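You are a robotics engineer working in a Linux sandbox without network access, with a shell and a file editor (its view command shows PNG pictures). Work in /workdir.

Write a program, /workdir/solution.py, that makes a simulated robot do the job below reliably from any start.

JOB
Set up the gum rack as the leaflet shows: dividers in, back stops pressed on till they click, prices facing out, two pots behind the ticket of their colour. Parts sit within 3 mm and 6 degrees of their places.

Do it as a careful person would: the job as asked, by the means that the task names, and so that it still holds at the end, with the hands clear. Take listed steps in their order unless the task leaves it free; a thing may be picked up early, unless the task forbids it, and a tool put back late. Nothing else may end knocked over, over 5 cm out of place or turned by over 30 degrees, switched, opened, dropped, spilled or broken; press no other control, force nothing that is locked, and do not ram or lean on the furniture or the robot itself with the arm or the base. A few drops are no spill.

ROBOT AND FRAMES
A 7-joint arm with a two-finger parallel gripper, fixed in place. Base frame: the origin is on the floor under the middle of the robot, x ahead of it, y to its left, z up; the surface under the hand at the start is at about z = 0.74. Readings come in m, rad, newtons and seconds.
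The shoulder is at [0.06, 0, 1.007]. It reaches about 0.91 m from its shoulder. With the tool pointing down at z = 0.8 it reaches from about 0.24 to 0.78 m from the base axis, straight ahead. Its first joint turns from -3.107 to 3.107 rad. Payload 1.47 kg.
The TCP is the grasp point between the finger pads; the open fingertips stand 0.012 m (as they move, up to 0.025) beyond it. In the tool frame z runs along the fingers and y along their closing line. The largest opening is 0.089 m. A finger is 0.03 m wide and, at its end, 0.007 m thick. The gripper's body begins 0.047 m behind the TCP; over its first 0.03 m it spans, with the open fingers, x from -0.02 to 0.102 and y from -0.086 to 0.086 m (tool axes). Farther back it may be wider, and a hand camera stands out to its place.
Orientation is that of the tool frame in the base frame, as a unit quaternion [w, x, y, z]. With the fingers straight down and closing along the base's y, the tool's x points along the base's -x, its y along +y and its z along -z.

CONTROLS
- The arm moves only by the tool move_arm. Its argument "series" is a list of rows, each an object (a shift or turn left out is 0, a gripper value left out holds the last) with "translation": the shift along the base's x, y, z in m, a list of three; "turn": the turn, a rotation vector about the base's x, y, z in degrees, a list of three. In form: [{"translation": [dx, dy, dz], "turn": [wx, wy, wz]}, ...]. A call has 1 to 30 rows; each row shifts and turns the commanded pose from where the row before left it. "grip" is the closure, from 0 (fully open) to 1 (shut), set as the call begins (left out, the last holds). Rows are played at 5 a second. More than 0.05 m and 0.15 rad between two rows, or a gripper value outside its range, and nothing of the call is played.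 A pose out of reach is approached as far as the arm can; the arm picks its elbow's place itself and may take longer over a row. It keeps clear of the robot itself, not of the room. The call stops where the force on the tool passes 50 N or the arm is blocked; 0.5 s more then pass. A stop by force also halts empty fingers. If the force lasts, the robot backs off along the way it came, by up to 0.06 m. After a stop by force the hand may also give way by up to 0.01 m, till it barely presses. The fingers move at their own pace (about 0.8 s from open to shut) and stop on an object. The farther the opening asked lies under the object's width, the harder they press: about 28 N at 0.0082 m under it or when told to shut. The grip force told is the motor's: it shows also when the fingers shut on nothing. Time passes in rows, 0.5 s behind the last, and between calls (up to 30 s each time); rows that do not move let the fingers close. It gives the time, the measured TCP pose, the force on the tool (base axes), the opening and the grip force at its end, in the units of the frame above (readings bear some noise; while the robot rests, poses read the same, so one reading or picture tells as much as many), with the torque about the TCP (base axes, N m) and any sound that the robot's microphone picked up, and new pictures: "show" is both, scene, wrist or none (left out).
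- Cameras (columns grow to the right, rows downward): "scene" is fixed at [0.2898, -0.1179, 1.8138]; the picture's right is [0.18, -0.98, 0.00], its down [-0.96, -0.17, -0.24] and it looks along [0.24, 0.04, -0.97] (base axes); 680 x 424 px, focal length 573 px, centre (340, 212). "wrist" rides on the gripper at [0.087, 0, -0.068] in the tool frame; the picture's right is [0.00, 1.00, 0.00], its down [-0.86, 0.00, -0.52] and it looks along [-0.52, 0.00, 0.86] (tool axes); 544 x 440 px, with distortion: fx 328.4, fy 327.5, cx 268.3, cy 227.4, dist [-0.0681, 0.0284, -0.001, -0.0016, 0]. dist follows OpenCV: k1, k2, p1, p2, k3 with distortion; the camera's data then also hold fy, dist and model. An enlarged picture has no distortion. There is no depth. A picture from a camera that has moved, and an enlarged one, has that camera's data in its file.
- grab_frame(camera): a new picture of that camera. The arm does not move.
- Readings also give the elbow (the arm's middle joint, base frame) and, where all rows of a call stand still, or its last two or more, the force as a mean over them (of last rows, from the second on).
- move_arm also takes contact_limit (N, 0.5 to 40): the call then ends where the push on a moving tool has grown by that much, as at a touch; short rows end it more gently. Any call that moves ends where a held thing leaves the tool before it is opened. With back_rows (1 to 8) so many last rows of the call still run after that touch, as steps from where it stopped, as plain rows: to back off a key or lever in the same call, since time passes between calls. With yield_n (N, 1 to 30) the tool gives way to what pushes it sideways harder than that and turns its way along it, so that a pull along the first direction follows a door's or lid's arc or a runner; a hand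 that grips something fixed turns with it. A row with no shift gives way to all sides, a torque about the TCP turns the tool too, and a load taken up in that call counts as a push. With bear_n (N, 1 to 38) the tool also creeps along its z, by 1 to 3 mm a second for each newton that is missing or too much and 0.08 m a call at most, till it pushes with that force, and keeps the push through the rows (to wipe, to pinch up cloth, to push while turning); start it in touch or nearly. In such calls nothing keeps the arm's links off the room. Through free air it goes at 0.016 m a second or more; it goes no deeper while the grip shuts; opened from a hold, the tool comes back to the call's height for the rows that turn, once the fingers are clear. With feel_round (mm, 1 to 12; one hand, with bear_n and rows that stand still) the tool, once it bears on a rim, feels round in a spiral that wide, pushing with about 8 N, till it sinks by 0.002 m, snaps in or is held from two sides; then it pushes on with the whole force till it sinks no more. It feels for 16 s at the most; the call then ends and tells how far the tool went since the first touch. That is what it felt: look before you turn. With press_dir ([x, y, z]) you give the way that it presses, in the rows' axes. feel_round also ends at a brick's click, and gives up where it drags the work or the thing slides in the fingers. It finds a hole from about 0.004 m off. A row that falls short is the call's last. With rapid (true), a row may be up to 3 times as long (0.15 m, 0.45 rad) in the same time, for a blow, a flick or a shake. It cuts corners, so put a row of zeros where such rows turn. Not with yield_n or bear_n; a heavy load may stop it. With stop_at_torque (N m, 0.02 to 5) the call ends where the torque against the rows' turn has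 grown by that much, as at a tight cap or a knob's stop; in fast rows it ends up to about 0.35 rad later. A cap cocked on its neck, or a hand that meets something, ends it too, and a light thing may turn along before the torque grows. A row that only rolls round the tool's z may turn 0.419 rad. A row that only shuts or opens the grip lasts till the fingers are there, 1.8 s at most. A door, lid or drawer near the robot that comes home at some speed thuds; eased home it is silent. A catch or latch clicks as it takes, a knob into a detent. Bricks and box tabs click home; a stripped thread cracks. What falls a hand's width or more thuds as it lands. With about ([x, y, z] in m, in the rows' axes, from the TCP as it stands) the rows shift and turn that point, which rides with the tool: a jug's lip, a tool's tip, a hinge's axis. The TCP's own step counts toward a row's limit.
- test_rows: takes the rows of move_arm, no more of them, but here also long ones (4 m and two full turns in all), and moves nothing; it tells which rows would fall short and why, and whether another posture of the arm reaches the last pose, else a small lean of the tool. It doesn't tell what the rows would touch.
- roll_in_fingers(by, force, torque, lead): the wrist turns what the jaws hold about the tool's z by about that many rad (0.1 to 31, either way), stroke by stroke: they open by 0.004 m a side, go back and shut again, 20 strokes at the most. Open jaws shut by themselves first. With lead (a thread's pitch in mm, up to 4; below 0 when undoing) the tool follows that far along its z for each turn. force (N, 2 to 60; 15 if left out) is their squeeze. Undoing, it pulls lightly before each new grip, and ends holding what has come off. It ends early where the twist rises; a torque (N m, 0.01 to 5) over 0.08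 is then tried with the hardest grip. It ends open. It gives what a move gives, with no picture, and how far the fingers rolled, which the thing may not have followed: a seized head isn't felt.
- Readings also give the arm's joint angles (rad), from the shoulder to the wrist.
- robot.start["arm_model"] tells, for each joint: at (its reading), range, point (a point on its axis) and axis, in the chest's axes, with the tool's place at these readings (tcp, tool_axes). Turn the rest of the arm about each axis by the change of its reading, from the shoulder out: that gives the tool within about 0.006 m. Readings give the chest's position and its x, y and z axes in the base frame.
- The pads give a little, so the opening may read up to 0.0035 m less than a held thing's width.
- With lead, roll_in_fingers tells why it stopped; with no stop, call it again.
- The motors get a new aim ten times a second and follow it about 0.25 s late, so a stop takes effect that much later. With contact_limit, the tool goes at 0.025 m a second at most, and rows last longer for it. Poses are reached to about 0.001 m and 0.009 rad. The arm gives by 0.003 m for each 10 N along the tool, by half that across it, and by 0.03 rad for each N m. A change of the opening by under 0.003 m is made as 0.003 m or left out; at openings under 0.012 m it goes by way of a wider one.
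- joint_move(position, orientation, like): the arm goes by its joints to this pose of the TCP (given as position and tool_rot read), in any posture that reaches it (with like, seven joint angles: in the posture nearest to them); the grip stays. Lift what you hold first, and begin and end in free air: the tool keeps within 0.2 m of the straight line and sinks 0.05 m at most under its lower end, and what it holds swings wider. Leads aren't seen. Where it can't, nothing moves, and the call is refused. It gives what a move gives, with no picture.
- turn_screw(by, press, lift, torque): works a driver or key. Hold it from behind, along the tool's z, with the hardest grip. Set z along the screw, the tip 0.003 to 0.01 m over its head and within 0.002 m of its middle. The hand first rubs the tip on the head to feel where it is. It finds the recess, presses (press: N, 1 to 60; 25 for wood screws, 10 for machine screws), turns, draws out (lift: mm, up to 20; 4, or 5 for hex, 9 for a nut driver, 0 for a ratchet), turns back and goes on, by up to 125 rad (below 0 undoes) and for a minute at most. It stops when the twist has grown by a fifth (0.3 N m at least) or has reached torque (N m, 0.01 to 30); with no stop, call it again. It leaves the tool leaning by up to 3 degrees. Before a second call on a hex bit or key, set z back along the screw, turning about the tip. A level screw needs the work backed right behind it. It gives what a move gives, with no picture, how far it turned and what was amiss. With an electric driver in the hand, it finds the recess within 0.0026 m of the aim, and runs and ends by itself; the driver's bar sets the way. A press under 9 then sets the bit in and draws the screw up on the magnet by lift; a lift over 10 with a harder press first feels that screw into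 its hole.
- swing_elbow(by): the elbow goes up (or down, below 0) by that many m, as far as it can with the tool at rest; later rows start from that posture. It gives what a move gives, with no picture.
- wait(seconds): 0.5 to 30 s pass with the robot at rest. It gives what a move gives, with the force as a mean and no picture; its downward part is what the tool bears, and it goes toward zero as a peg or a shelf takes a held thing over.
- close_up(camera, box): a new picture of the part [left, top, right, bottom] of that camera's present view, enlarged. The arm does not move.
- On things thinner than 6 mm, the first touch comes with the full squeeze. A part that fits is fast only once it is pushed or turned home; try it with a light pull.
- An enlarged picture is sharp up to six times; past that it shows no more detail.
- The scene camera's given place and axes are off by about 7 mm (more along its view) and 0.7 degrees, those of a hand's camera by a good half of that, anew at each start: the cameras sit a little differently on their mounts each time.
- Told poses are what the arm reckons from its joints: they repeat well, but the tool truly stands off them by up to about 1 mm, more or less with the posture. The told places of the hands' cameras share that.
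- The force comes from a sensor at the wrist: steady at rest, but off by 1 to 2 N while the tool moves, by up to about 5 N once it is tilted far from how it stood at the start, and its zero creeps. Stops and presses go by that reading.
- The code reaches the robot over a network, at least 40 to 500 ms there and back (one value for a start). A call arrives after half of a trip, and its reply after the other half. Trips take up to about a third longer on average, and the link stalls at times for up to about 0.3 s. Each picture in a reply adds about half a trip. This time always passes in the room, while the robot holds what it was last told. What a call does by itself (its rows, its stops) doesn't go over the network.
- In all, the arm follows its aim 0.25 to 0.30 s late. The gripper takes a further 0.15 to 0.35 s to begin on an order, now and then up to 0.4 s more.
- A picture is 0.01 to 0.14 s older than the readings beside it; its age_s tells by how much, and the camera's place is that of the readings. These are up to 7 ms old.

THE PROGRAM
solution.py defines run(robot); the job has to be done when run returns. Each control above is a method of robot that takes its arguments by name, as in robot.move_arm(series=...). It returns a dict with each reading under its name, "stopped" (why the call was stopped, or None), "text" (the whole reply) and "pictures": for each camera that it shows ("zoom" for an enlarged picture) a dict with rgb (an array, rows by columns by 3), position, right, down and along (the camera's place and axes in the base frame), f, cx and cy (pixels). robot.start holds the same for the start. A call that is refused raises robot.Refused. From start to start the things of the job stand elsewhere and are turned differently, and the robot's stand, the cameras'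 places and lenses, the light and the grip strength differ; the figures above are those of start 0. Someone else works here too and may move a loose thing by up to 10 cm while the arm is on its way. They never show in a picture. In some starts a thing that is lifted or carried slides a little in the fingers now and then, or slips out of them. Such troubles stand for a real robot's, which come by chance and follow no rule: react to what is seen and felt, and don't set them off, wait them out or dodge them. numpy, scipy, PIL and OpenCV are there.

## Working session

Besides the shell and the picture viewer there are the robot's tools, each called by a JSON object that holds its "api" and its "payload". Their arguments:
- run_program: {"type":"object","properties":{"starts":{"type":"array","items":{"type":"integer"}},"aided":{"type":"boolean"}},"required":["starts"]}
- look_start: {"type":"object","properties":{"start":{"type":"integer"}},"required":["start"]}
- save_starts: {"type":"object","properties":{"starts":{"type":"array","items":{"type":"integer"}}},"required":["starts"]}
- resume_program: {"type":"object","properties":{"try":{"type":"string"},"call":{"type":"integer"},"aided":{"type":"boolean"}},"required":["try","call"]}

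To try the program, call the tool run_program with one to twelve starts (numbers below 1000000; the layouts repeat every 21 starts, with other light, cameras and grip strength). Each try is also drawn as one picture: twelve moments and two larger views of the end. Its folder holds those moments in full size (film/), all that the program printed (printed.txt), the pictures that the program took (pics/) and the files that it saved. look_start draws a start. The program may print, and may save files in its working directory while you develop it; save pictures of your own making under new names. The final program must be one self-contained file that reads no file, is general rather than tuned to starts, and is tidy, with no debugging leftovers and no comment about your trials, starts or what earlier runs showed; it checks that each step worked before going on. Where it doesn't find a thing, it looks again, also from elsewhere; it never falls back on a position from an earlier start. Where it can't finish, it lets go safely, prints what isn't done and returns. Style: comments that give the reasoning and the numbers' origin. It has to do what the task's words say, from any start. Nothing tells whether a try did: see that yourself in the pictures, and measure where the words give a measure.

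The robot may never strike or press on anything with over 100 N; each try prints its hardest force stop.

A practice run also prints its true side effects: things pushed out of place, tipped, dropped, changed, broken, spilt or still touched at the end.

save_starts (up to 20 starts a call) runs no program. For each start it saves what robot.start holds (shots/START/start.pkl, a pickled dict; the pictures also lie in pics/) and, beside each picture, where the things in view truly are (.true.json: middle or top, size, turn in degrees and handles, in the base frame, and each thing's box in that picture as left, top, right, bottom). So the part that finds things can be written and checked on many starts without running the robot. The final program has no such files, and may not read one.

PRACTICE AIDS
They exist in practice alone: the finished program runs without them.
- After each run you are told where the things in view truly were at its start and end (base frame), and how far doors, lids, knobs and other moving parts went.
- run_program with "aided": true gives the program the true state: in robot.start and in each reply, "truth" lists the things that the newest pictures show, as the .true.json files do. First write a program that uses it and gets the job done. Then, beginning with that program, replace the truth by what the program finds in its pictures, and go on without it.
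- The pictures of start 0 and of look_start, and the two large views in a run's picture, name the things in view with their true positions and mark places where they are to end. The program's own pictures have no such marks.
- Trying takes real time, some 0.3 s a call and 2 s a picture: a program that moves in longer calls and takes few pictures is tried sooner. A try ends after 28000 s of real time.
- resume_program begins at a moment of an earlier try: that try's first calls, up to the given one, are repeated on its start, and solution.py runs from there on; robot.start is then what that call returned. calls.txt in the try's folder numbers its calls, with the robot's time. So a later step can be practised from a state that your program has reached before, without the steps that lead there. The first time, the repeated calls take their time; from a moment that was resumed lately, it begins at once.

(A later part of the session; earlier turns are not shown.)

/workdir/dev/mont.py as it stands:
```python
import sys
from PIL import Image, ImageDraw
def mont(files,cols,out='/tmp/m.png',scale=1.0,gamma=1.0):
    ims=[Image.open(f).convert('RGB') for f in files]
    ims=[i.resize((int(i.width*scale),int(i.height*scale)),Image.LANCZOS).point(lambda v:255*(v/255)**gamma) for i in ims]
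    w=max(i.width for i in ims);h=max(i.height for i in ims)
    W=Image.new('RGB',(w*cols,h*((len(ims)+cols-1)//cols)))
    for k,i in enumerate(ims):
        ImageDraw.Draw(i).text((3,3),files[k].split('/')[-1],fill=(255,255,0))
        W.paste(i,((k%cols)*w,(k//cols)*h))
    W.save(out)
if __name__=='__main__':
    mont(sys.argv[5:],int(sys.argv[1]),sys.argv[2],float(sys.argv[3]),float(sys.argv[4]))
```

{"api": "run_program", "payload": {"starts": [21,22,23,24,25,26,27,28,29,30,31,6], "aided": true}}

```text
start 21: the program ran to its end; ended at 368 s after 224 calls; force stops 0; side effects: none; picture: runs/011_start21/film.png
truly, at the start (base frame, m): lane deck middle [0.49, -0.055, 0.752], turned -19.0 degrees; lane divider middle [0.587, 0.215, 0.772], turned -92.0 degrees; lane divider middle [0.586, 0.181, 0.772], turned -92.0 degrees; lane divider middle [0.585, 0.147, 0.772], turned -92.0 degrees; lane divider middle [0.584, 0.113, 0.772], turned -92.0 degrees; mint price ticket middle [0.606, 0.306, 0.774], turned -89.0 degrees; mint gum pot middle [0.728, -0.412, 0.78], turned -10.0 degrees; mint gum pot middle [0.51, -0.244, 0.78], turned -36.0 degrees; peach price ticket middle [0.654, 0.307, 0.774], turned -89.0 degrees; peach gum pot middle [0.626, -0.261, 0.78], turned 33.0 degrees; peach gum pot middle [0.439, -0.328, 0.78], turned -16.0 degrees; blueberry price ticket middle [0.558, 0.305, 0.774], turned -89.0 degrees; blueberry gum pot middle [0.555, -0.418, 0.78], turned 72.0 degrees; blueberry gum pot middle [0.521, -0.328, 0.78], turned 21.0 degrees; back stop middle [0.393, 0.305, 0.771], turned -84.0 degrees; back stop middle [0.758, 0.281, 0.771], turned -111.0 degrees
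truly, at the end (base frame, m): lane deck middle [0.492, -0.056, 0.752], turned -19.0 degrees; lane divider middle [0.58, -0.084, 0.773], turned -19.0 degrees; lane divider middle [0.522, -0.064, 0.773], turned -19.0 degrees; lane divider middle [0.464, -0.043, 0.773], turned -19.0 degrees; lane divider middle [0.405, -0.022, 0.773], turned -20.0 degrees; mint price ticket middle [0.606, 0.306, 0.774], turned -89.0 degrees; mint gum pot middle [0.728, -0.412, 0.78], turned -10.0 degrees; mint gum pot middle [0.51, -0.244, 0.78], turned -36.0 degrees; peach price ticket middle [0.654, 0.307, 0.774], turned -89.0 degrees; peach gum pot middle [0.626, -0.261, 0.78], turned 33.0 degrees; peach gum pot middle [0.439, -0.328, 0.78], turned -16.0 degrees; blueberry price ticket middle [0.558, 0.305, 0.774], turned -89.0 degrees; blueberry gum pot middle [0.555, -0.418, 0.78], turned 72.0 degrees; blueberry gum pot middle [0.521, -0.328, 0.78], turned 21.0 degrees; back stop middle [0.451, 0.015, 0.782], turned -19.0 degrees; back stop middle [0.474, 0.411, 0.76], turned -123.0 degrees
slip back stop [0.538 0.355 0.846] 
Not done: the back stop could not be put in

start 22: the program ran to its end; ended at 512 s after 317 calls; force stops 0; side effects: none; picture: runs/011_start22/film.png
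truly, at the start (base frame, m): lane deck middle [0.462, -0.078, 0.752], turned -18.0 degrees; lane divider middle [0.553, 0.2, 0.772], turned -77.0 degrees; lane divider middle [0.561, 0.167, 0.772], turned -77.0 degrees; lane divider middle [0.568, 0.134, 0.772], turned -77.0 degrees; lane divider middle [0.576, 0.101, 0.772], turned -77.0 degrees; mint price ticket middle [0.567, 0.296, 0.774], turned -86.0 degrees; mint gum pot middle [0.719, -0.38, 0.78], turned 14.0 degrees; mint gum pot middle [0.64, -0.215, 0.78], turned -16.0 degrees; peach price ticket middle [0.615, 0.3, 0.774], turned -86.0 degrees; peach gum pot middle [0.621, -0.296, 0.78], turned 25.0 degrees; peach gum pot middle [0.579, -0.462, 0.78], turned 1.0 degrees; blueberry price ticket middle [0.519, 0.293, 0.774], turned -86.0 degrees; blueberry gum pot middle [0.605, -0.38, 0.78], turned 50.0 degrees; blueberry gum pot middle [0.434, -0.326, 0.78], turned 4.0 degrees; back stop middle [0.38, 0.246, 0.771], turned -77.0 degrees; back stop middle [0.762, 0.392, 0.771], turned -78.0 degrees
truly, at the end (base frame, m): lane deck middle [0.464, -0.079, 0.752], turned -19.0 degrees; lane divider middle [0.553, -0.106, 0.773], turned -19.0 degrees; lane divider middle [0.494, -0.086, 0.773], turned -19.0 degrees; lane divider middle [0.376, -0.047, 0.773], turned -19.0 degrees; lane divider middle [0.435, -0.067, 0.773], turned -19.0 degrees; mint price ticket middle [0.377, -0.142, 0.775], turned -19.0 degrees; mint gum pot middle [0.719, -0.38, 0.78], turned 14.0 degrees; mint gum pot middle [0.64, -0.215, 0.78], turned -16.0 degrees; peach price ticket middle [0.435, -0.161, 0.775], turned -19.0 degrees; peach gum pot middle [0.621, -0.296, 0.78], turned 25.0 degrees; peach gum pot middle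 [0.579, -0.462, 0.78], turned 1.0 degrees; blueberry price ticket middle [0.519, 0.293, 0.774], turned -86.0 degrees; blueberry gum pot middle [0.605, -0.38, 0.78], turned 50.0 degrees; blueberry gum pot middle [0.434, -0.326, 0.78], turned 4.0 degrees; back stop middle [0.422, -0.009, 0.782], turned -18.0 degrees; back stop middle [0.539, -0.048, 0.782], turned -18.0 degrees
Not done: the blueberry ticket could not be put in

start 23: the program ran to its end; ended at 838 s after 521 calls; force stops 1, the hardest at 50 N; side effects: none; picture: runs/011_start23/film.png
truly, at the start (base frame, m): lane deck middle [0.259, -0.311, 0.752], turned -137.0 degrees; lane divider middle [0.631, -0.306, 0.772], turned -160.0 degrees; lane divider middle [0.599, -0.318, 0.772], turned -160.0 degrees; lane divider middle [0.567, -0.33, 0.772], turned -160.0 degrees; lane divider middle [0.535, -0.341, 0.772], turned -160.0 degrees; mint price ticket middle [0.61, -0.116, 0.774], turned -129.0 degrees; mint gum pot middle [0.173, -0.771, 0.78], turned -28.0 degrees; mint gum pot middle [0.308, -0.528, 0.78], turned -82.0 degrees; peach price ticket middle [0.647, -0.146, 0.774], turned -129.0 degrees; peach gum pot middle [0.362, -0.615, 0.78], turned -16.0 degrees; peach gum pot middle [0.054, -0.547, 0.78], turned -49.0 degrees; blueberry price ticket middle [0.572, -0.086, 0.774], turned -129.0 degrees; blueberry gum pot middle [0.223, -0.656, 0.78], turned 16.0 degrees; blueberry gum pot middle [0.146, -0.475, 0.78], turned 8.0 degrees; back stop middle [0.675, -0.016, 0.771], turned -129.0 degrees; back stop middle [0.786, -0.212, 0.771], turned -163.0 degrees
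truly, at the end (base frame, m): lane deck middle [0.26, -0.312, 0.752], turned -137.0 degrees; lane divider middle [0.193, -0.377, 0.773], turned -137.0 degrees; lane divider middle [0.239, -0.336, 0.773], turned -137.0 degrees; lane divider middle [0.285, -0.293, 0.773], turned -137.0 degrees; lane divider middle [0.33, -0.251, 0.773], turned -137.0 degrees; mint price ticket middle [0.246, -0.206, 0.775], turned -137.0 degrees; mint gum pot middle [0.274, -0.237, 0.792], turned 30.0 degrees; mint gum pot middle [0.311, -0.275, 0.792], turned -69.0 degrees; peach price ticket middle [0.2, -0.247, 0.775], turned -137.0 degrees; peach gum pot middle [0.229, -0.279, 0.792], turned -3.0 degrees; peach gum pot middle [0.264, -0.316, 0.792], turned -3.0 degrees; blueberry price ticket middle [0.155, -0.291, 0.775], turned -137.0 degrees; blueberry gum pot middle [0.184, -0.321, 0.792], turned 44.0 degrees; blueberry gum pot middle [0.219, -0.36, 0.792], turned 36.0 degrees; back stop middle [0.341, -0.309, 0.782], turned -137.0 degrees; back stop middle [0.25, -0.393, 0.782], turned -137.0 degrees
slip back stop [ 0.627 -0.056  0.844] 
slip back stop [ 0.677 -0.048  0.768] 
slip back stop [ 0.688 -0.057  0.845]

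start 24: the program ran to its end; ended at 339 s after 232 calls; force stops 0; side effects: none; picture: runs/011_start24/film.png
truly, at the start (base frame, m): lane deck middle [0.536, 0.022, 0.752], turned 171.0 degrees; lane divider middle [0.611, 0.273, 0.772], turned -87.0 degrees; lane divider middle [0.613, 0.239, 0.772], turned -87.0 degrees; lane divider middle [0.615, 0.205, 0.772], turned -87.0 degrees; lane divider middle [0.616, 0.171, 0.772], turned -87.0 degrees; mint price ticket middle [0.637, 0.374, 0.774], turned -94.0 degrees; mint gum pot middle [0.641, -0.403, 0.78], turned -22.0 degrees; mint gum pot middle [0.482, -0.14, 0.78], turned -34.0 degrees; peach price ticket middle [0.685, 0.371, 0.774], turned -94.0 degrees; peach gum pot middle [0.682, -0.184, 0.78], turned 2.0 degrees; peach gum pot middle [0.411, -0.269, 0.78], turned -33.0 degrees; blueberry price ticket middle [0.589, 0.377, 0.774], turned -94.0 degrees; blueberry gum pot middle [0.674, -0.305, 0.78], turned 53.0 degrees; blueberry gum pot middle [0.576, -0.224, 0.78], turned 32.0 degrees; back stop middle [0.496, 0.528, 0.771], turned -98.0 degrees; back stop middle [0.705, 0.492, 0.771], turned -103.0 degrees
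truly, at the end (base frame, m): lane deck middle [0.538, 0.022, 0.752], turned 172.0 degrees; lane divider middle [0.446, 0.034, 0.773], turned 171.0 degrees; lane divider middle [0.507, 0.025, 0.773], turned 172.0 degrees; lane divider middle [0.568, 0.015, 0.773], turned 172.0 degrees; lane divider middle [0.63, 0.006, 0.773], turned 172.0 degrees; mint price ticket middle [0.637, 0.374, 0.774], turned -94.0 degrees; mint gum pot middle [0.641, -0.403, 0.78], turned -22.0 degrees; mint gum pot middle [0.482, -0.14, 0.78], turned -34.0 degrees; peach price ticket middle [0.685, 0.371, 0.774], turned -94.0 degrees; peach gum pot middle [0.682, -0.184, 0.78], turned 2.0 degrees; peach gum pot middle [0.411, -0.269, 0.78], turned -33.0 degrees; blueberry price ticket middle [0.589, 0.377, 0.774], turned -94.0 degrees; blueberry gum pot middle [0.674, -0.305, 0.78], turned 53.0 degrees; blueberry gum pot middle [0.576, -0.224, 0.78], turned 32.0 degrees; back stop middle [0.591, -0.039, 0.782], turned 171.0 degrees; back stop middle [0.705, 0.492, 0.771], turned -103.0 degrees
Not done: the back stop could not be put in

start 25: the program ran to its end; ended at 234 s after 113 calls; force stops 0; side effects: lanes divider is still touched; picture: runs/011_start25/film.png
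truly, at the start (base frame, m): lane deck middle [0.528, -0.065, 0.752], turned 98.0 degrees; lane divider middle [0.583, 0.202, 0.772], turned -86.0 degrees; lane divider middle [0.585, 0.169, 0.772], turned -86.0 degrees; lane divider middle [0.588, 0.135, 0.772], turned -86.0 degrees; lane divider middle [0.591, 0.101, 0.772], turned -86.0 degrees; mint price ticket middle [0.529, 0.291, 0.774], turned -101.0 degrees; mint gum pot middle [0.527, -0.533, 0.78], turned -81.0 degrees; mint gum pot middle [0.472, -0.242, 0.78], turned -2.0 degrees; peach price ticket middle [0.577, 0.281, 0.774], turned -101.0 degrees; peach gum pot middle [0.694, -0.234, 0.78], turned -4.0 degrees; peach gum pot middle [0.554, -0.457, 0.78], turned 5.0 degrees; blueberry price ticket middle [0.482, 0.3, 0.774], turned -101.0 degrees; blueberry gum pot middle [0.613, -0.38, 0.78], turned 75.0 degrees; blueberry gum pot middle [0.529, -0.348, 0.78], turned 20.0 degrees; back stop middle [0.388, 0.36, 0.771], turned -110.0 degrees; back stop middle [0.65, 0.406, 0.771], turned -76.0 degrees
truly, at the end (base frame, m): lane deck middle [0.528, -0.065, 0.752], turned 98.0 degrees; lane divider middle [0.583, 0.202, 0.772], turned -86.0 degrees; lane divider middle [0.528, -0.096, 0.817], turned -83.0 degrees; lane divider middle [0.53, -0.095, 0.773], turned -82.0 degrees; lane divider middle [0.538, -0.158, 0.773], turned -82.0 degrees; mint price ticket middle [0.529, 0.291, 0.774], turned -101.0 degrees; mint gum pot middle [0.527, -0.533, 0.78], turned -81.0 degrees; mint gum pot middle [0.472, -0.242, 0.78], turned -2.0 degrees; peach price ticket middle [0.577, 0.281, 0.774], turned -101.0 degrees; peach gum pot middle [0.694, -0.234, 0.78], turned -4.0 degrees; peach gum pot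 middle [0.554, -0.457, 0.78], turned 5.0 degrees; blueberry price ticket middle [0.482, 0.3, 0.774], turned -101.0 degrees; blueberry gum pot middle [0.613, -0.38, 0.78], turned 75.0 degrees; blueberry gum pot middle [0.529, -0.348, 0.78], turned 20.0 degrees; back stop middle [0.388, 0.36, 0.771], turned -110.0 degrees; back stop middle [0.65, 0.406, 0.771], turned -76.0 degrees
slip divider [ 0.53  -0.096  0.774] 
Not done: the divider does not go in

start 26: the program ran to its end; ended at 286 s after 187 calls; force stops 0; side effects: none; picture: runs/011_start26/film.png
truly, at the start (base frame, m): lane deck middle [0.532, -0.104, 0.752], turned -1.0 degrees; lane divider middle [0.641, 0.166, 0.772], turned -89.0 degrees; lane divider middle [0.642, 0.132, 0.772], turned -89.0 degrees; lane divider middle [0.642, 0.098, 0.772], turned -89.0 degrees; lane divider middle [0.642, 0.064, 0.772], turned -89.0 degrees; mint price ticket middle [0.503, 0.283, 0.774], turned -87.0 degrees; mint gum pot middle [0.665, -0.468, 0.78], turned -8.0 degrees; mint gum pot middle [0.45, -0.265, 0.78], turned -14.0 degrees; peach price ticket middle [0.551, 0.285, 0.774], turned -87.0 degrees; peach gum pot middle [0.699, -0.199, 0.78], turned 25.0 degrees; peach gum pot middle [0.408, -0.449, 0.78], turned -158.0 degrees; blueberry price ticket middle [0.456, 0.28, 0.774], turned -87.0 degrees; blueberry gum pot middle [0.615, -0.36, 0.78], turned 51.0 degrees; blueberry gum pot middle [0.558, -0.273, 0.78], turned -129.0 degrees; back stop middle [0.466, 0.389, 0.771], turned -63.0 degrees; back stop middle [0.744, 0.258, 0.771], turned -125.0 degrees
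truly, at the end (base frame, m): lane deck middle [0.533, -0.104, 0.752], turned -1.0 degrees; lane divider middle [0.626, -0.103, 0.773], turned -1.0 degrees; lane divider middle [0.564, -0.102, 0.773], turned -1.0 degrees; lane divider middle [0.502, -0.101, 0.773], turned -1.0 degrees; lane divider middle [0.44, -0.101, 0.773], turned -1.0 degrees; mint price ticket middle [0.503, 0.283, 0.774], turned -87.0 degrees; mint gum pot middle [0.665, -0.468, 0.78], turned -8.0 degrees; mint gum pot middle [0.45, -0.265, 0.78], turned -14.0 degrees; peach price ticket middle [0.551, 0.285, 0.774], turned -87.0 degrees; peach gum pot middle [0.699, -0.199, 0.78], turned 25.0 degrees; peach gum pot middle [0.408, -0.449, 0.78], turned -158.0 degrees; blueberry price ticket middle [0.456, 0.28, 0.774], turned -87.0 degrees; blueberry gum pot middle [0.615, -0.36, 0.78], turned 51.0 degrees; blueberry gum pot middle [0.558, -0.273, 0.78], turned -129.0 degrees; back stop middle [0.472, -0.05, 0.782], turned 0.0 degrees; back stop middle [0.744, 0.258, 0.771], turned -125.0 degrees
slip back stop [0.547 0.336 0.843] 
Not done: the back stop could not be put in

start 27: the program ran to its end; ended at 498 s after 312 calls; force stops 0; side effects: none; picture: runs/011_start27/film.png
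truly, at the start (base frame, m): lane deck middle [0.623, -0.056, 0.752], turned 165.0 degrees; lane divider middle [0.557, 0.213, 0.772], turned -87.0 degrees; lane divider middle [0.56, 0.179, 0.772], turned -87.0 degrees; lane divider middle [0.562, 0.145, 0.772], turned -87.0 degrees; lane divider middle [0.564, 0.111, 0.772], turned -87.0 degrees; mint price ticket middle [0.583, 0.298, 0.774], turned -84.0 degrees; mint gum pot middle [0.73, -0.41, 0.78], turned -2.0 degrees; mint gum pot middle [0.442, -0.151, 0.78], turned 1.0 degrees; peach price ticket middle [0.631, 0.303, 0.774], turned -84.0 degrees; peach gum pot middle [0.669, -0.268, 0.78], turned 30.0 degrees; peach gum pot middle [0.49, -0.425, 0.78], turned -31.0 degrees; blueberry price ticket middle [0.535, 0.293, 0.774], turned -84.0 degrees; blueberry gum pot middle [0.556, -0.253, 0.78], turned 17.0 degrees; blueberry gum pot middle [0.48, -0.333, 0.78], turned 2.0 degrees; back stop middle [0.398, 0.272, 0.771], turned -117.0 degrees; back stop middle [0.774, 0.384, 0.771], turned -83.0 degrees
truly, at the end (base frame, m): lane deck middle [0.626, -0.056, 0.752], turned 165.0 degrees; lane divider middle [0.535, -0.036, 0.773], turned 166.0 degrees; lane divider middle [0.597, -0.051, 0.773], turned 165.0 degrees; lane divider middle [0.656, -0.066, 0.773], turned 165.0 degrees; lane divider middle [0.716, -0.081, 0.773], turned -15.0 degrees; mint price ticket middle [0.708, 0.013, 0.775], turned 165.0 degrees; mint gum pot middle [0.73, -0.41, 0.78], turned -2.0 degrees; mint gum pot middle [0.442, -0.151, 0.78], turned 1.0 degrees; peach price ticket middle [0.649, 0.029, 0.775], turned 166.0 degrees; peach gum pot middle [0.669, -0.268, 0.78], turned 30.0 degrees; peach gum pot middle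 [0.49, -0.425, 0.78], turned -31.0 degrees; blueberry price ticket middle [0.536, 0.293, 0.774], turned -83.0 degrees; blueberry gum pot middle [0.556, -0.253, 0.78], turned 17.0 degrees; blueberry gum pot middle [0.48, -0.333, 0.78], turned 2.0 degrees; back stop middle [0.673, -0.123, 0.782], turned 165.0 degrees; back stop middle [0.553, -0.092, 0.782], turned 165.0 degrees
Not done: the blueberry ticket could not be put in

start 28: the program ran to its end; ended at 714 s after 434 calls; force stops 0; side effects: none; picture: runs/011_start28/film.png
truly, at the start (base frame, m): lane deck middle [0.499, -0.119, 0.752], turned -25.0 degrees; lane divider middle [0.609, 0.158, 0.772], turned -90.0 degrees; lane divider middle [0.61, 0.124, 0.772], turned -90.0 degrees; lane divider middle [0.61, 0.09, 0.772], turned -90.0 degrees; lane divider middle [0.61, 0.056, 0.772], turned -90.0 degrees; mint price ticket middle [0.561, 0.238, 0.774], turned -79.0 degrees; mint gum pot middle [0.635, -0.549, 0.78], turned 1.0 degrees; mint gum pot middle [0.519, -0.302, 0.78], turned -54.0 degrees; peach price ticket middle [0.608, 0.247, 0.774], turned -79.0 degrees; peach gum pot middle [0.612, -0.305, 0.78], turned 26.0 degrees; peach gum pot middle [0.392, -0.37, 0.78], turned -14.0 degrees; blueberry price ticket middle [0.514, 0.229, 0.774], turned -79.0 degrees; blueberry gum pot middle [0.622, -0.466, 0.78], turned 59.0 degrees; blueberry gum pot middle [0.49, -0.423, 0.78], turned 39.0 degrees; back stop middle [0.383, 0.295, 0.771], turned -82.0 degrees; back stop middle [0.722, 0.293, 0.771], turned -95.0 degrees
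truly, at the end (base frame, m): lane deck middle [0.501, -0.12, 0.752], turned -25.0 degrees; lane divider middle [0.587, -0.157, 0.773], turned -25.0 degrees; lane divider middle [0.531, -0.131, 0.773], turned -25.0 degrees; lane divider middle [0.475, -0.104, 0.773], turned -25.0 degrees; lane divider middle [0.419, -0.078, 0.773], turned -25.0 degrees; mint price ticket middle [0.408, -0.172, 0.775], turned -25.0 degrees; mint gum pot middle [0.425, -0.134, 0.792], turned 127.0 degrees; mint gum pot middle [0.448, -0.087, 0.792], turned 40.0 degrees; peach price ticket middle [0.464, -0.199, 0.775], turned -25.0 degrees; peach gum pot middle [0.482, -0.16, 0.792], turned 121.0 degrees; peach gum pot middle [0.504, -0.115, 0.792], turned 96.0 degrees; blueberry price ticket middle [0.52, -0.225, 0.775], turned -25.0 degrees; blueberry gum pot middle [0.538, -0.188, 0.792], turned 169.0 degrees; blueberry gum pot middle [0.56, -0.14, 0.792], turned 149.0 degrees; back stop middle [0.468, -0.045, 0.782], turned -24.0 degrees; back stop middle [0.58, -0.098, 0.782], turned -25.0 degrees

start 29: the program ran to its end; ended at 531 s after 311 calls; force stops 0; side effects: none; picture: runs/011_start29/film.png
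truly, at the start (base frame, m): lane deck middle [0.432, -0.054, 0.752], turned -168.0 degrees; lane divider middle [0.52, 0.21, 0.772], turned -84.0 degrees; lane divider middle [0.523, 0.176, 0.772], turned -84.0 degrees; lane divider middle [0.527, 0.142, 0.772], turned -84.0 degrees; lane divider middle [0.53, 0.109, 0.772], turned -84.0 degrees; mint price ticket middle [0.634, 0.303, 0.774], turned -89.0 degrees; mint gum pot middle [0.696, -0.416, 0.78], turned 14.0 degrees; mint gum pot middle [0.429, -0.247, 0.78], turned 95.0 degrees; peach price ticket middle [0.682, 0.304, 0.774], turned -89.0 degrees; peach gum pot middle [0.601, -0.295, 0.78], turned 13.0 degrees; peach gum pot middle [0.418, -0.365, 0.78], turned -82.0 degrees; blueberry price ticket middle [0.586, 0.302, 0.774], turned -89.0 degrees; blueberry gum pot middle [0.614, -0.401, 0.78], turned 33.0 degrees; blueberry gum pot middle [0.508, -0.365, 0.78], turned -156.0 degrees; back stop middle [0.489, 0.344, 0.771], turned -77.0 degrees; back stop middle [0.677, 0.398, 0.771], turned -68.0 degrees
truly, at the end (base frame, m): lane deck middle [0.434, -0.054, 0.752], turned -168.0 degrees; lane divider middle [0.344, -0.076, 0.773], turned -168.0 degrees; lane divider middle [0.404, -0.063, 0.773], turned -168.0 degrees; lane divider middle [0.465, -0.049, 0.773], turned -168.0 degrees; lane divider middle [0.525, -0.036, 0.773], turned -168.0 degrees; mint price ticket middle [0.634, 0.303, 0.774], turned -89.0 degrees; mint gum pot middle [0.696, -0.416, 0.78], turned 14.0 degrees; mint gum pot middle [0.429, -0.247, 0.78], turned 95.0 degrees; peach price ticket middle [0.682, 0.304, 0.774], turned -89.0 degrees; peach gum pot middle [0.601, -0.295, 0.78], turned 13.0 degrees; peach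 gum pot middle [0.418, -0.365, 0.78], turned -82.0 degrees; blueberry price ticket middle [0.586, 0.302, 0.774], turned -89.0 degrees; blueberry gum pot middle [0.614, -0.401, 0.78], turned 33.0 degrees; blueberry gum pot middle [0.508, -0.365, 0.78], turned -156.0 degrees; back stop middle [0.506, -0.092, 0.782], turned -168.0 degrees; back stop middle [0.385, -0.119, 0.782], turned -168.0 degrees
slip back stop [0.579 0.412 0.852] 
Not done: the mint ticket could not be put in

start 30: the program ran to its end; ended at 163 s after 103 calls; force stops 0; side effects: none; picture: runs/011_start30/film.png
truly, at the start (base frame, m): lane deck middle [0.636, 0.057, 0.752], turned 4.0 degrees; lane divider middle [0.446, 0.321, 0.772], turned -79.0 degrees; lane divider middle [0.453, 0.288, 0.772], turned -79.0 degrees; lane divider middle [0.459, 0.255, 0.772], turned -79.0 degrees; lane divider middle [0.466, 0.221, 0.772], turned -79.0 degrees; mint price ticket middle [0.655, 0.303, 0.774], turned -85.0 degrees; mint gum pot middle [0.623, -0.34, 0.78], turned -21.0 degrees; mint gum pot middle [0.41, -0.078, 0.78], turned -152.0 degrees; peach price ticket middle [0.703, 0.308, 0.774], turned -85.0 degrees; peach gum pot middle [0.683, -0.115, 0.78], turned 16.0 degrees; peach gum pot middle [0.511, -0.319, 0.78], turned -11.0 degrees; blueberry price ticket middle [0.607, 0.299, 0.774], turned -85.0 degrees; blueberry gum pot middle [0.733, -0.238, 0.78], turned 50.0 degrees; blueberry gum pot middle [0.533, -0.229, 0.78], turned 13.0 degrees; back stop middle [0.633, 0.431, 0.771], turned -125.0 degrees; back stop middle [0.736, 0.417, 0.771], turned -128.0 degrees
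truly, at the end (base frame, m): lane deck middle [0.636, 0.057, 0.752], turned 4.0 degrees; lane divider middle [0.446, 0.321, 0.772], turned -79.0 degrees; lane divider middle [0.667, 0.063, 0.773], turned 4.0 degrees; lane divider middle [0.605, 0.058, 0.773], turned 4.0 degrees; lane divider middle [0.544, 0.052, 0.773], turned 5.0 degrees; mint price ticket middle [0.655, 0.303, 0.774], turned -85.0 degrees; mint gum pot middle [0.623, -0.34, 0.78], turned -21.0 degrees; mint gum pot middle [0.41, -0.078, 0.78], turned -152.0 degrees; peach price ticket middle [0.703, 0.308, 0.774], turned -85.0 degrees; peach gum pot middle [0.683, -0.115, 0.78], turned 16.0 degrees; peach gum pot middle [0.511, -0.319, 0.78], turned -11.0 degrees; blueberry price ticket middle [0.607, 0.299, 0.774], turned -85.0 degrees; blueberry gum pot middle [0.733, -0.238, 0.78], turned 50.0 degrees; blueberry gum pot middle [0.533, -0.229, 0.78], turned 13.0 degrees; back stop middle [0.633, 0.431, 0.771], turned -125.0 degrees; back stop middle [0.736, 0.417, 0.771], turned -128.0 degrees
Not done: the divider could not be put in

start 31: the program ran to its end; ended at 79 s after 35 calls; force stops 0; side effects: none; picture: runs/011_start31/film.png
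truly, at the start (base frame, m): lane deck middle [0.428, -0.077, 0.752], turned -105.0 degrees; lane divider middle [0.641, 0.219, 0.772], turned -89.0 degrees; lane divider middle [0.642, 0.185, 0.772], turned -89.0 degrees; lane divider middle [0.643, 0.151, 0.772], turned -89.0 degrees; lane divider middle [0.643, 0.117, 0.772], turned -89.0 degrees; mint price ticket middle [0.626, 0.305, 0.774], turned -91.0 degrees; mint gum pot middle [0.708, -0.347, 0.78], turned -7.0 degrees; mint gum pot middle [0.648, -0.173, 0.78], turned -19.0 degrees; peach price ticket middle [0.674, 0.305, 0.774], turned -91.0 degrees; peach gum pot middle [0.617, -0.272, 0.78], turned 11.0 degrees; peach gum pot middle [0.593, -0.478, 0.78], turned -19.0 degrees; blueberry price ticket middle [0.578, 0.306, 0.774], turned -91.0 degrees; blueberry gum pot middle [0.609, -0.367, 0.78], turned -6.0 degrees; blueberry gum pot middle [0.515, -0.348, 0.78], turned 44.0 degrees; back stop middle [0.468, 0.248, 0.771], turned -114.0 degrees; back stop middle [0.671, 0.412, 0.771], turned -67.0 degrees
truly, at the end (base frame, m): lane deck middle [0.428, -0.077, 0.752], turned -105.0 degrees; lane divider middle [0.641, 0.219, 0.772], turned -89.0 degrees; lane divider middle [0.642, 0.185, 0.772], turned -89.0 degrees; lane divider middle [0.643, 0.151, 0.772], turned -89.0 degrees; lane divider middle [0.643, 0.117, 0.772], turned -89.0 degrees; mint price ticket middle [0.626, 0.305, 0.774], turned -91.0 degrees; mint gum pot middle [0.708, -0.347, 0.78], turned -7.0 degrees; mint gum pot middle [0.648, -0.173, 0.78], turned -19.0 degrees; peach price ticket middle [0.674, 0.305, 0.774], turned -91.0 degrees; peach gum pot middle [0.617, -0.272, 0.78], turned 11.0 degrees; peach gum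 pot middle [0.593, -0.478, 0.78], turned -19.0 degrees; blueberry price ticket middle [0.578, 0.306, 0.774], turned -91.0 degrees; blueberry gum pot middle [0.609, -0.367, 0.78], turned -6.0 degrees; blueberry gum pot middle [0.515, -0.348, 0.78], turned 44.0 degrees; back stop middle [0.468, 0.248, 0.771], turned -114.0 degrees; back stop middle [0.671, 0.412, 0.771], turned -67.0 degrees
Not done: the camera cannot be calibrated on the deck

start 6: the program ran to its end; ended at 467 s after 298 calls; force stops 0; side effects: none; picture: runs/011_start6/film.png
truly, at the start (base frame, m): lane deck middle [0.623, -0.056, 0.752], turned 165.0 degrees; lane divider middle [0.557, 0.213, 0.772], turned -87.0 degrees; lane divider middle [0.56, 0.179, 0.772], turned -87.0 degrees; lane divider middle [0.562, 0.145, 0.772], turned -87.0 degrees; lane divider middle [0.564, 0.111, 0.772], turned -87.0 degrees; mint price ticket middle [0.583, 0.298, 0.774], turned -84.0 degrees; mint gum pot middle [0.73, -0.41, 0.78], turned -2.0 degrees; mint gum pot middle [0.442, -0.151, 0.78], turned 1.0 degrees; peach price ticket middle [0.631, 0.303, 0.774], turned -84.0 degrees; peach gum pot middle [0.669, -0.268, 0.78], turned 30.0 degrees; peach gum pot middle [0.49, -0.425, 0.78], turned -31.0 degrees; blueberry price ticket middle [0.535, 0.293, 0.774], turned -84.0 degrees; blueberry gum pot middle [0.556, -0.253, 0.78], turned 17.0 degrees; blueberry gum pot middle [0.48, -0.333, 0.78], turned 2.0 degrees; back stop middle [0.398, 0.272, 0.771], turned -117.0 degrees; back stop middle [0.774, 0.384, 0.771], turned -83.0 degrees
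truly, at the end (base frame, m): lane deck middle [0.627, -0.056, 0.752], turned 166.0 degrees; lane divider middle [0.537, -0.035, 0.773], turned 166.0 degrees; lane divider middle [0.597, -0.051, 0.773], turned 166.0 degrees; lane divider middle [0.657, -0.067, 0.773], turned 166.0 degrees; lane divider middle [0.717, -0.081, 0.773], turned -14.0 degrees; mint price ticket middle [0.71, 0.013, 0.775], turned 165.0 degrees; mint gum pot middle [0.73, -0.41, 0.78], turned -2.0 degrees; mint gum pot middle [0.442, -0.151, 0.78], turned 1.0 degrees; peach price ticket middle [0.65, 0.029, 0.775], turned 166.0 degrees; peach gum pot middle [0.669, -0.268, 0.78], turned 30.0 degrees; peach gum pot middle [0.49, -0.425, 0.78], turned -31.0 degrees; blueberry price ticket middle [0.535, 0.292, 0.774], turned -83.0 degrees; blueberry gum pot middle [0.556, -0.253, 0.78], turned 17.0 degrees; blueberry gum pot middle [0.48, -0.333, 0.78], turned 2.0 degrees; back stop middle [0.674, -0.123, 0.782], turned 165.0 degrees; back stop middle [0.554, -0.092, 0.782], turned 165.0 degrees
Not done: the blueberry ticket could not be put in
```

```bash
cd /workdir; for s in 21 22 23 24 25 26 27 29 30 31 6; do echo "== $s"; grep -h "TROUBLE\|SLID\|DECK MOVED\|^calibrated" runs/011_start$s/log.txt | cut -c1-150 | uniq -c | head -14; done
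```

```text
== 21
      1 calibrated [-0.27 0.17 -2.68 4.27 3.61 1.83] [1.00 0.98 0.93 0.98] <490.3 -54.9 740.1|0.0 -0.0 -19.2>
      1 TROUBLE SLIP back stop <537.7 354.8 845.6|-0.1 0.0 -97.5> 
      3 TROUBLE the back stop is not where it was
== 22
      1 calibrated [0.30 -0.16 -1.69 0.75 -2.75 -1.17] [1.00 0.94 0.92 0.99] <463.0 -78.8 740.2|0.0 -0.1 -18.3>
      1   SLID [-0.44 0.09 -2.78 -0.69 -0.55 3.92] 0.97
      1   SLID [-0.21 0.08 -3.68 -0.54 1.61 4.01] 0.96
      1   SLID [0.97 -0.11 -3.15 -1.04 3.30 5.29] 0.97
      5 TROUBLE no blueberry ticket is in its stand
== 23
      1 calibrated [-0.52 -0.89 -2.27 -4.45 5.21 -2.77] [1.00 0.90 0.96 0.96] <259.4 -311.5 739.8|-0.0 -0.1 -137.0>
      1 TROUBLE SLIP back stop <627.1 -56.2 843.8|0.1 -0.1 -130.1> 
      1 TROUBLE SLIP back stop <677.2 -48.0 768.3|-0.2 0.2 -144.3> 
      1 TROUBLE SLIP back stop <687.7 -57.0 844.5|-0.1 0.2 -138.4> 
      1   SLID [0.83 -0.05 -2.23 2.15 9.70 0.00] 0.93
== 24
      1 calibrated [-0.38 0.92 -3.17 11.93 4.19 -3.30] [1.00 0.99 0.92 0.98] <536.5 22.3 740.1|0.1 -0.0 171.5>
      5 TROUBLE no pose of the hand is within reach
== 25
      1 calibrated [-0.52 -0.24 -2.49 0.42 3.60 -6.90] [1.00 0.95 0.92 0.96] <527.7 -65.3 740.1|0.1 0.0 97.5>
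      1 TROUBLE SLIP divider <529.6 -95.5 773.9|0.0 0.2 7.4> 
      1 TROUBLE the divider does not go in
== 26
      1 calibrated [0.03 0.67 -2.91 8.67 0.53 -2.39] [1.00 0.97 0.94 0.91] <532.7 -103.2 739.5|-0.0 0.0 -0.6>
      1 TROUBLE SLIP back stop <547.1 336.2 843.5|0.1 0.0 -84.6> 
      3 TROUBLE the back stop is not where it was
== 27
      1 calibrated [0.34 -0.47 -2.08 -1.64 -3.53 -4.34] [1.00 0.96 0.91 0.99] <623.5 -56.1 740.0|-0.2 0.0 165.0>
      5 TROUBLE no blueberry ticket is in its stand
== 29
      1 calibrated [0.23 -0.32 -2.66 -0.31 -1.66 -7.13] [1.00 0.95 0.92 0.91] <431.8 -53.7 740.1|-0.0 -0.2 -167.9>
      1 TROUBLE SLIP back stop <579.1 412.3 852.4|0.7 0.2 -103.3> 
      5 TROUBLE the fingers did not close on the mint ticket
== 30
      1 calibrated [-0.22 0.31 -2.79 5.67 1.26 -8.17] [1.00 0.95 0.94 0.97] <636.1 57.3 739.7|-0.0 0.0 4.5>
      5 TROUBLE no pose of the hand is within reach
== 31
      1 calibrated [0.38 0.67 -1.62 7.89 -3.45 9.10] [1.00 0.96 0.50 0.96] <426.0 -76.9 740.0|-0.1 0.1 -106.0>
      1 calibrated [-0.34 0.20 -0.22 1.92 3.13 -1.41] [1.00 0.96 0.42 0.41] <424.3 -76.4 740.6|-0.1 0.1 -105.3>
      1 calibrated [0.37 0.75 -1.57 8.52 -3.18 10.37] [1.00 0.97 0.50 0.98] <426.0 -76.7 740.0|-0.0 0.1 -106.0>
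== 6
      1 calibrated [0.07 -0.59 -2.77 -1.99 0.81 3.75] [1.00 0.94 0.92 0.99] <622.2 -56.0 739.4|-0.0 0.1 165.1>
      1   SLID [-0.07 0.18 -3.01 -0.20 5.11 2.54] 0.95
      5 TROUBLE no blueberry ticket is in its stand
```

```bash
cd /workdir; python3 dev/mont.py 3 /tmp/m.png 0.8 0.8 runs/011_start*/slip*.png; ls runs/011_start*/slip*.png
```

```text
runs/011_start21/slip1.png
runs/011_start23/slip1.png
runs/011_start23/slip2.png
runs/011_start23/slip3.png
runs/011_start25/slip1.png
runs/011_start26/slip1.png
runs/011_start29/slip1.png
```

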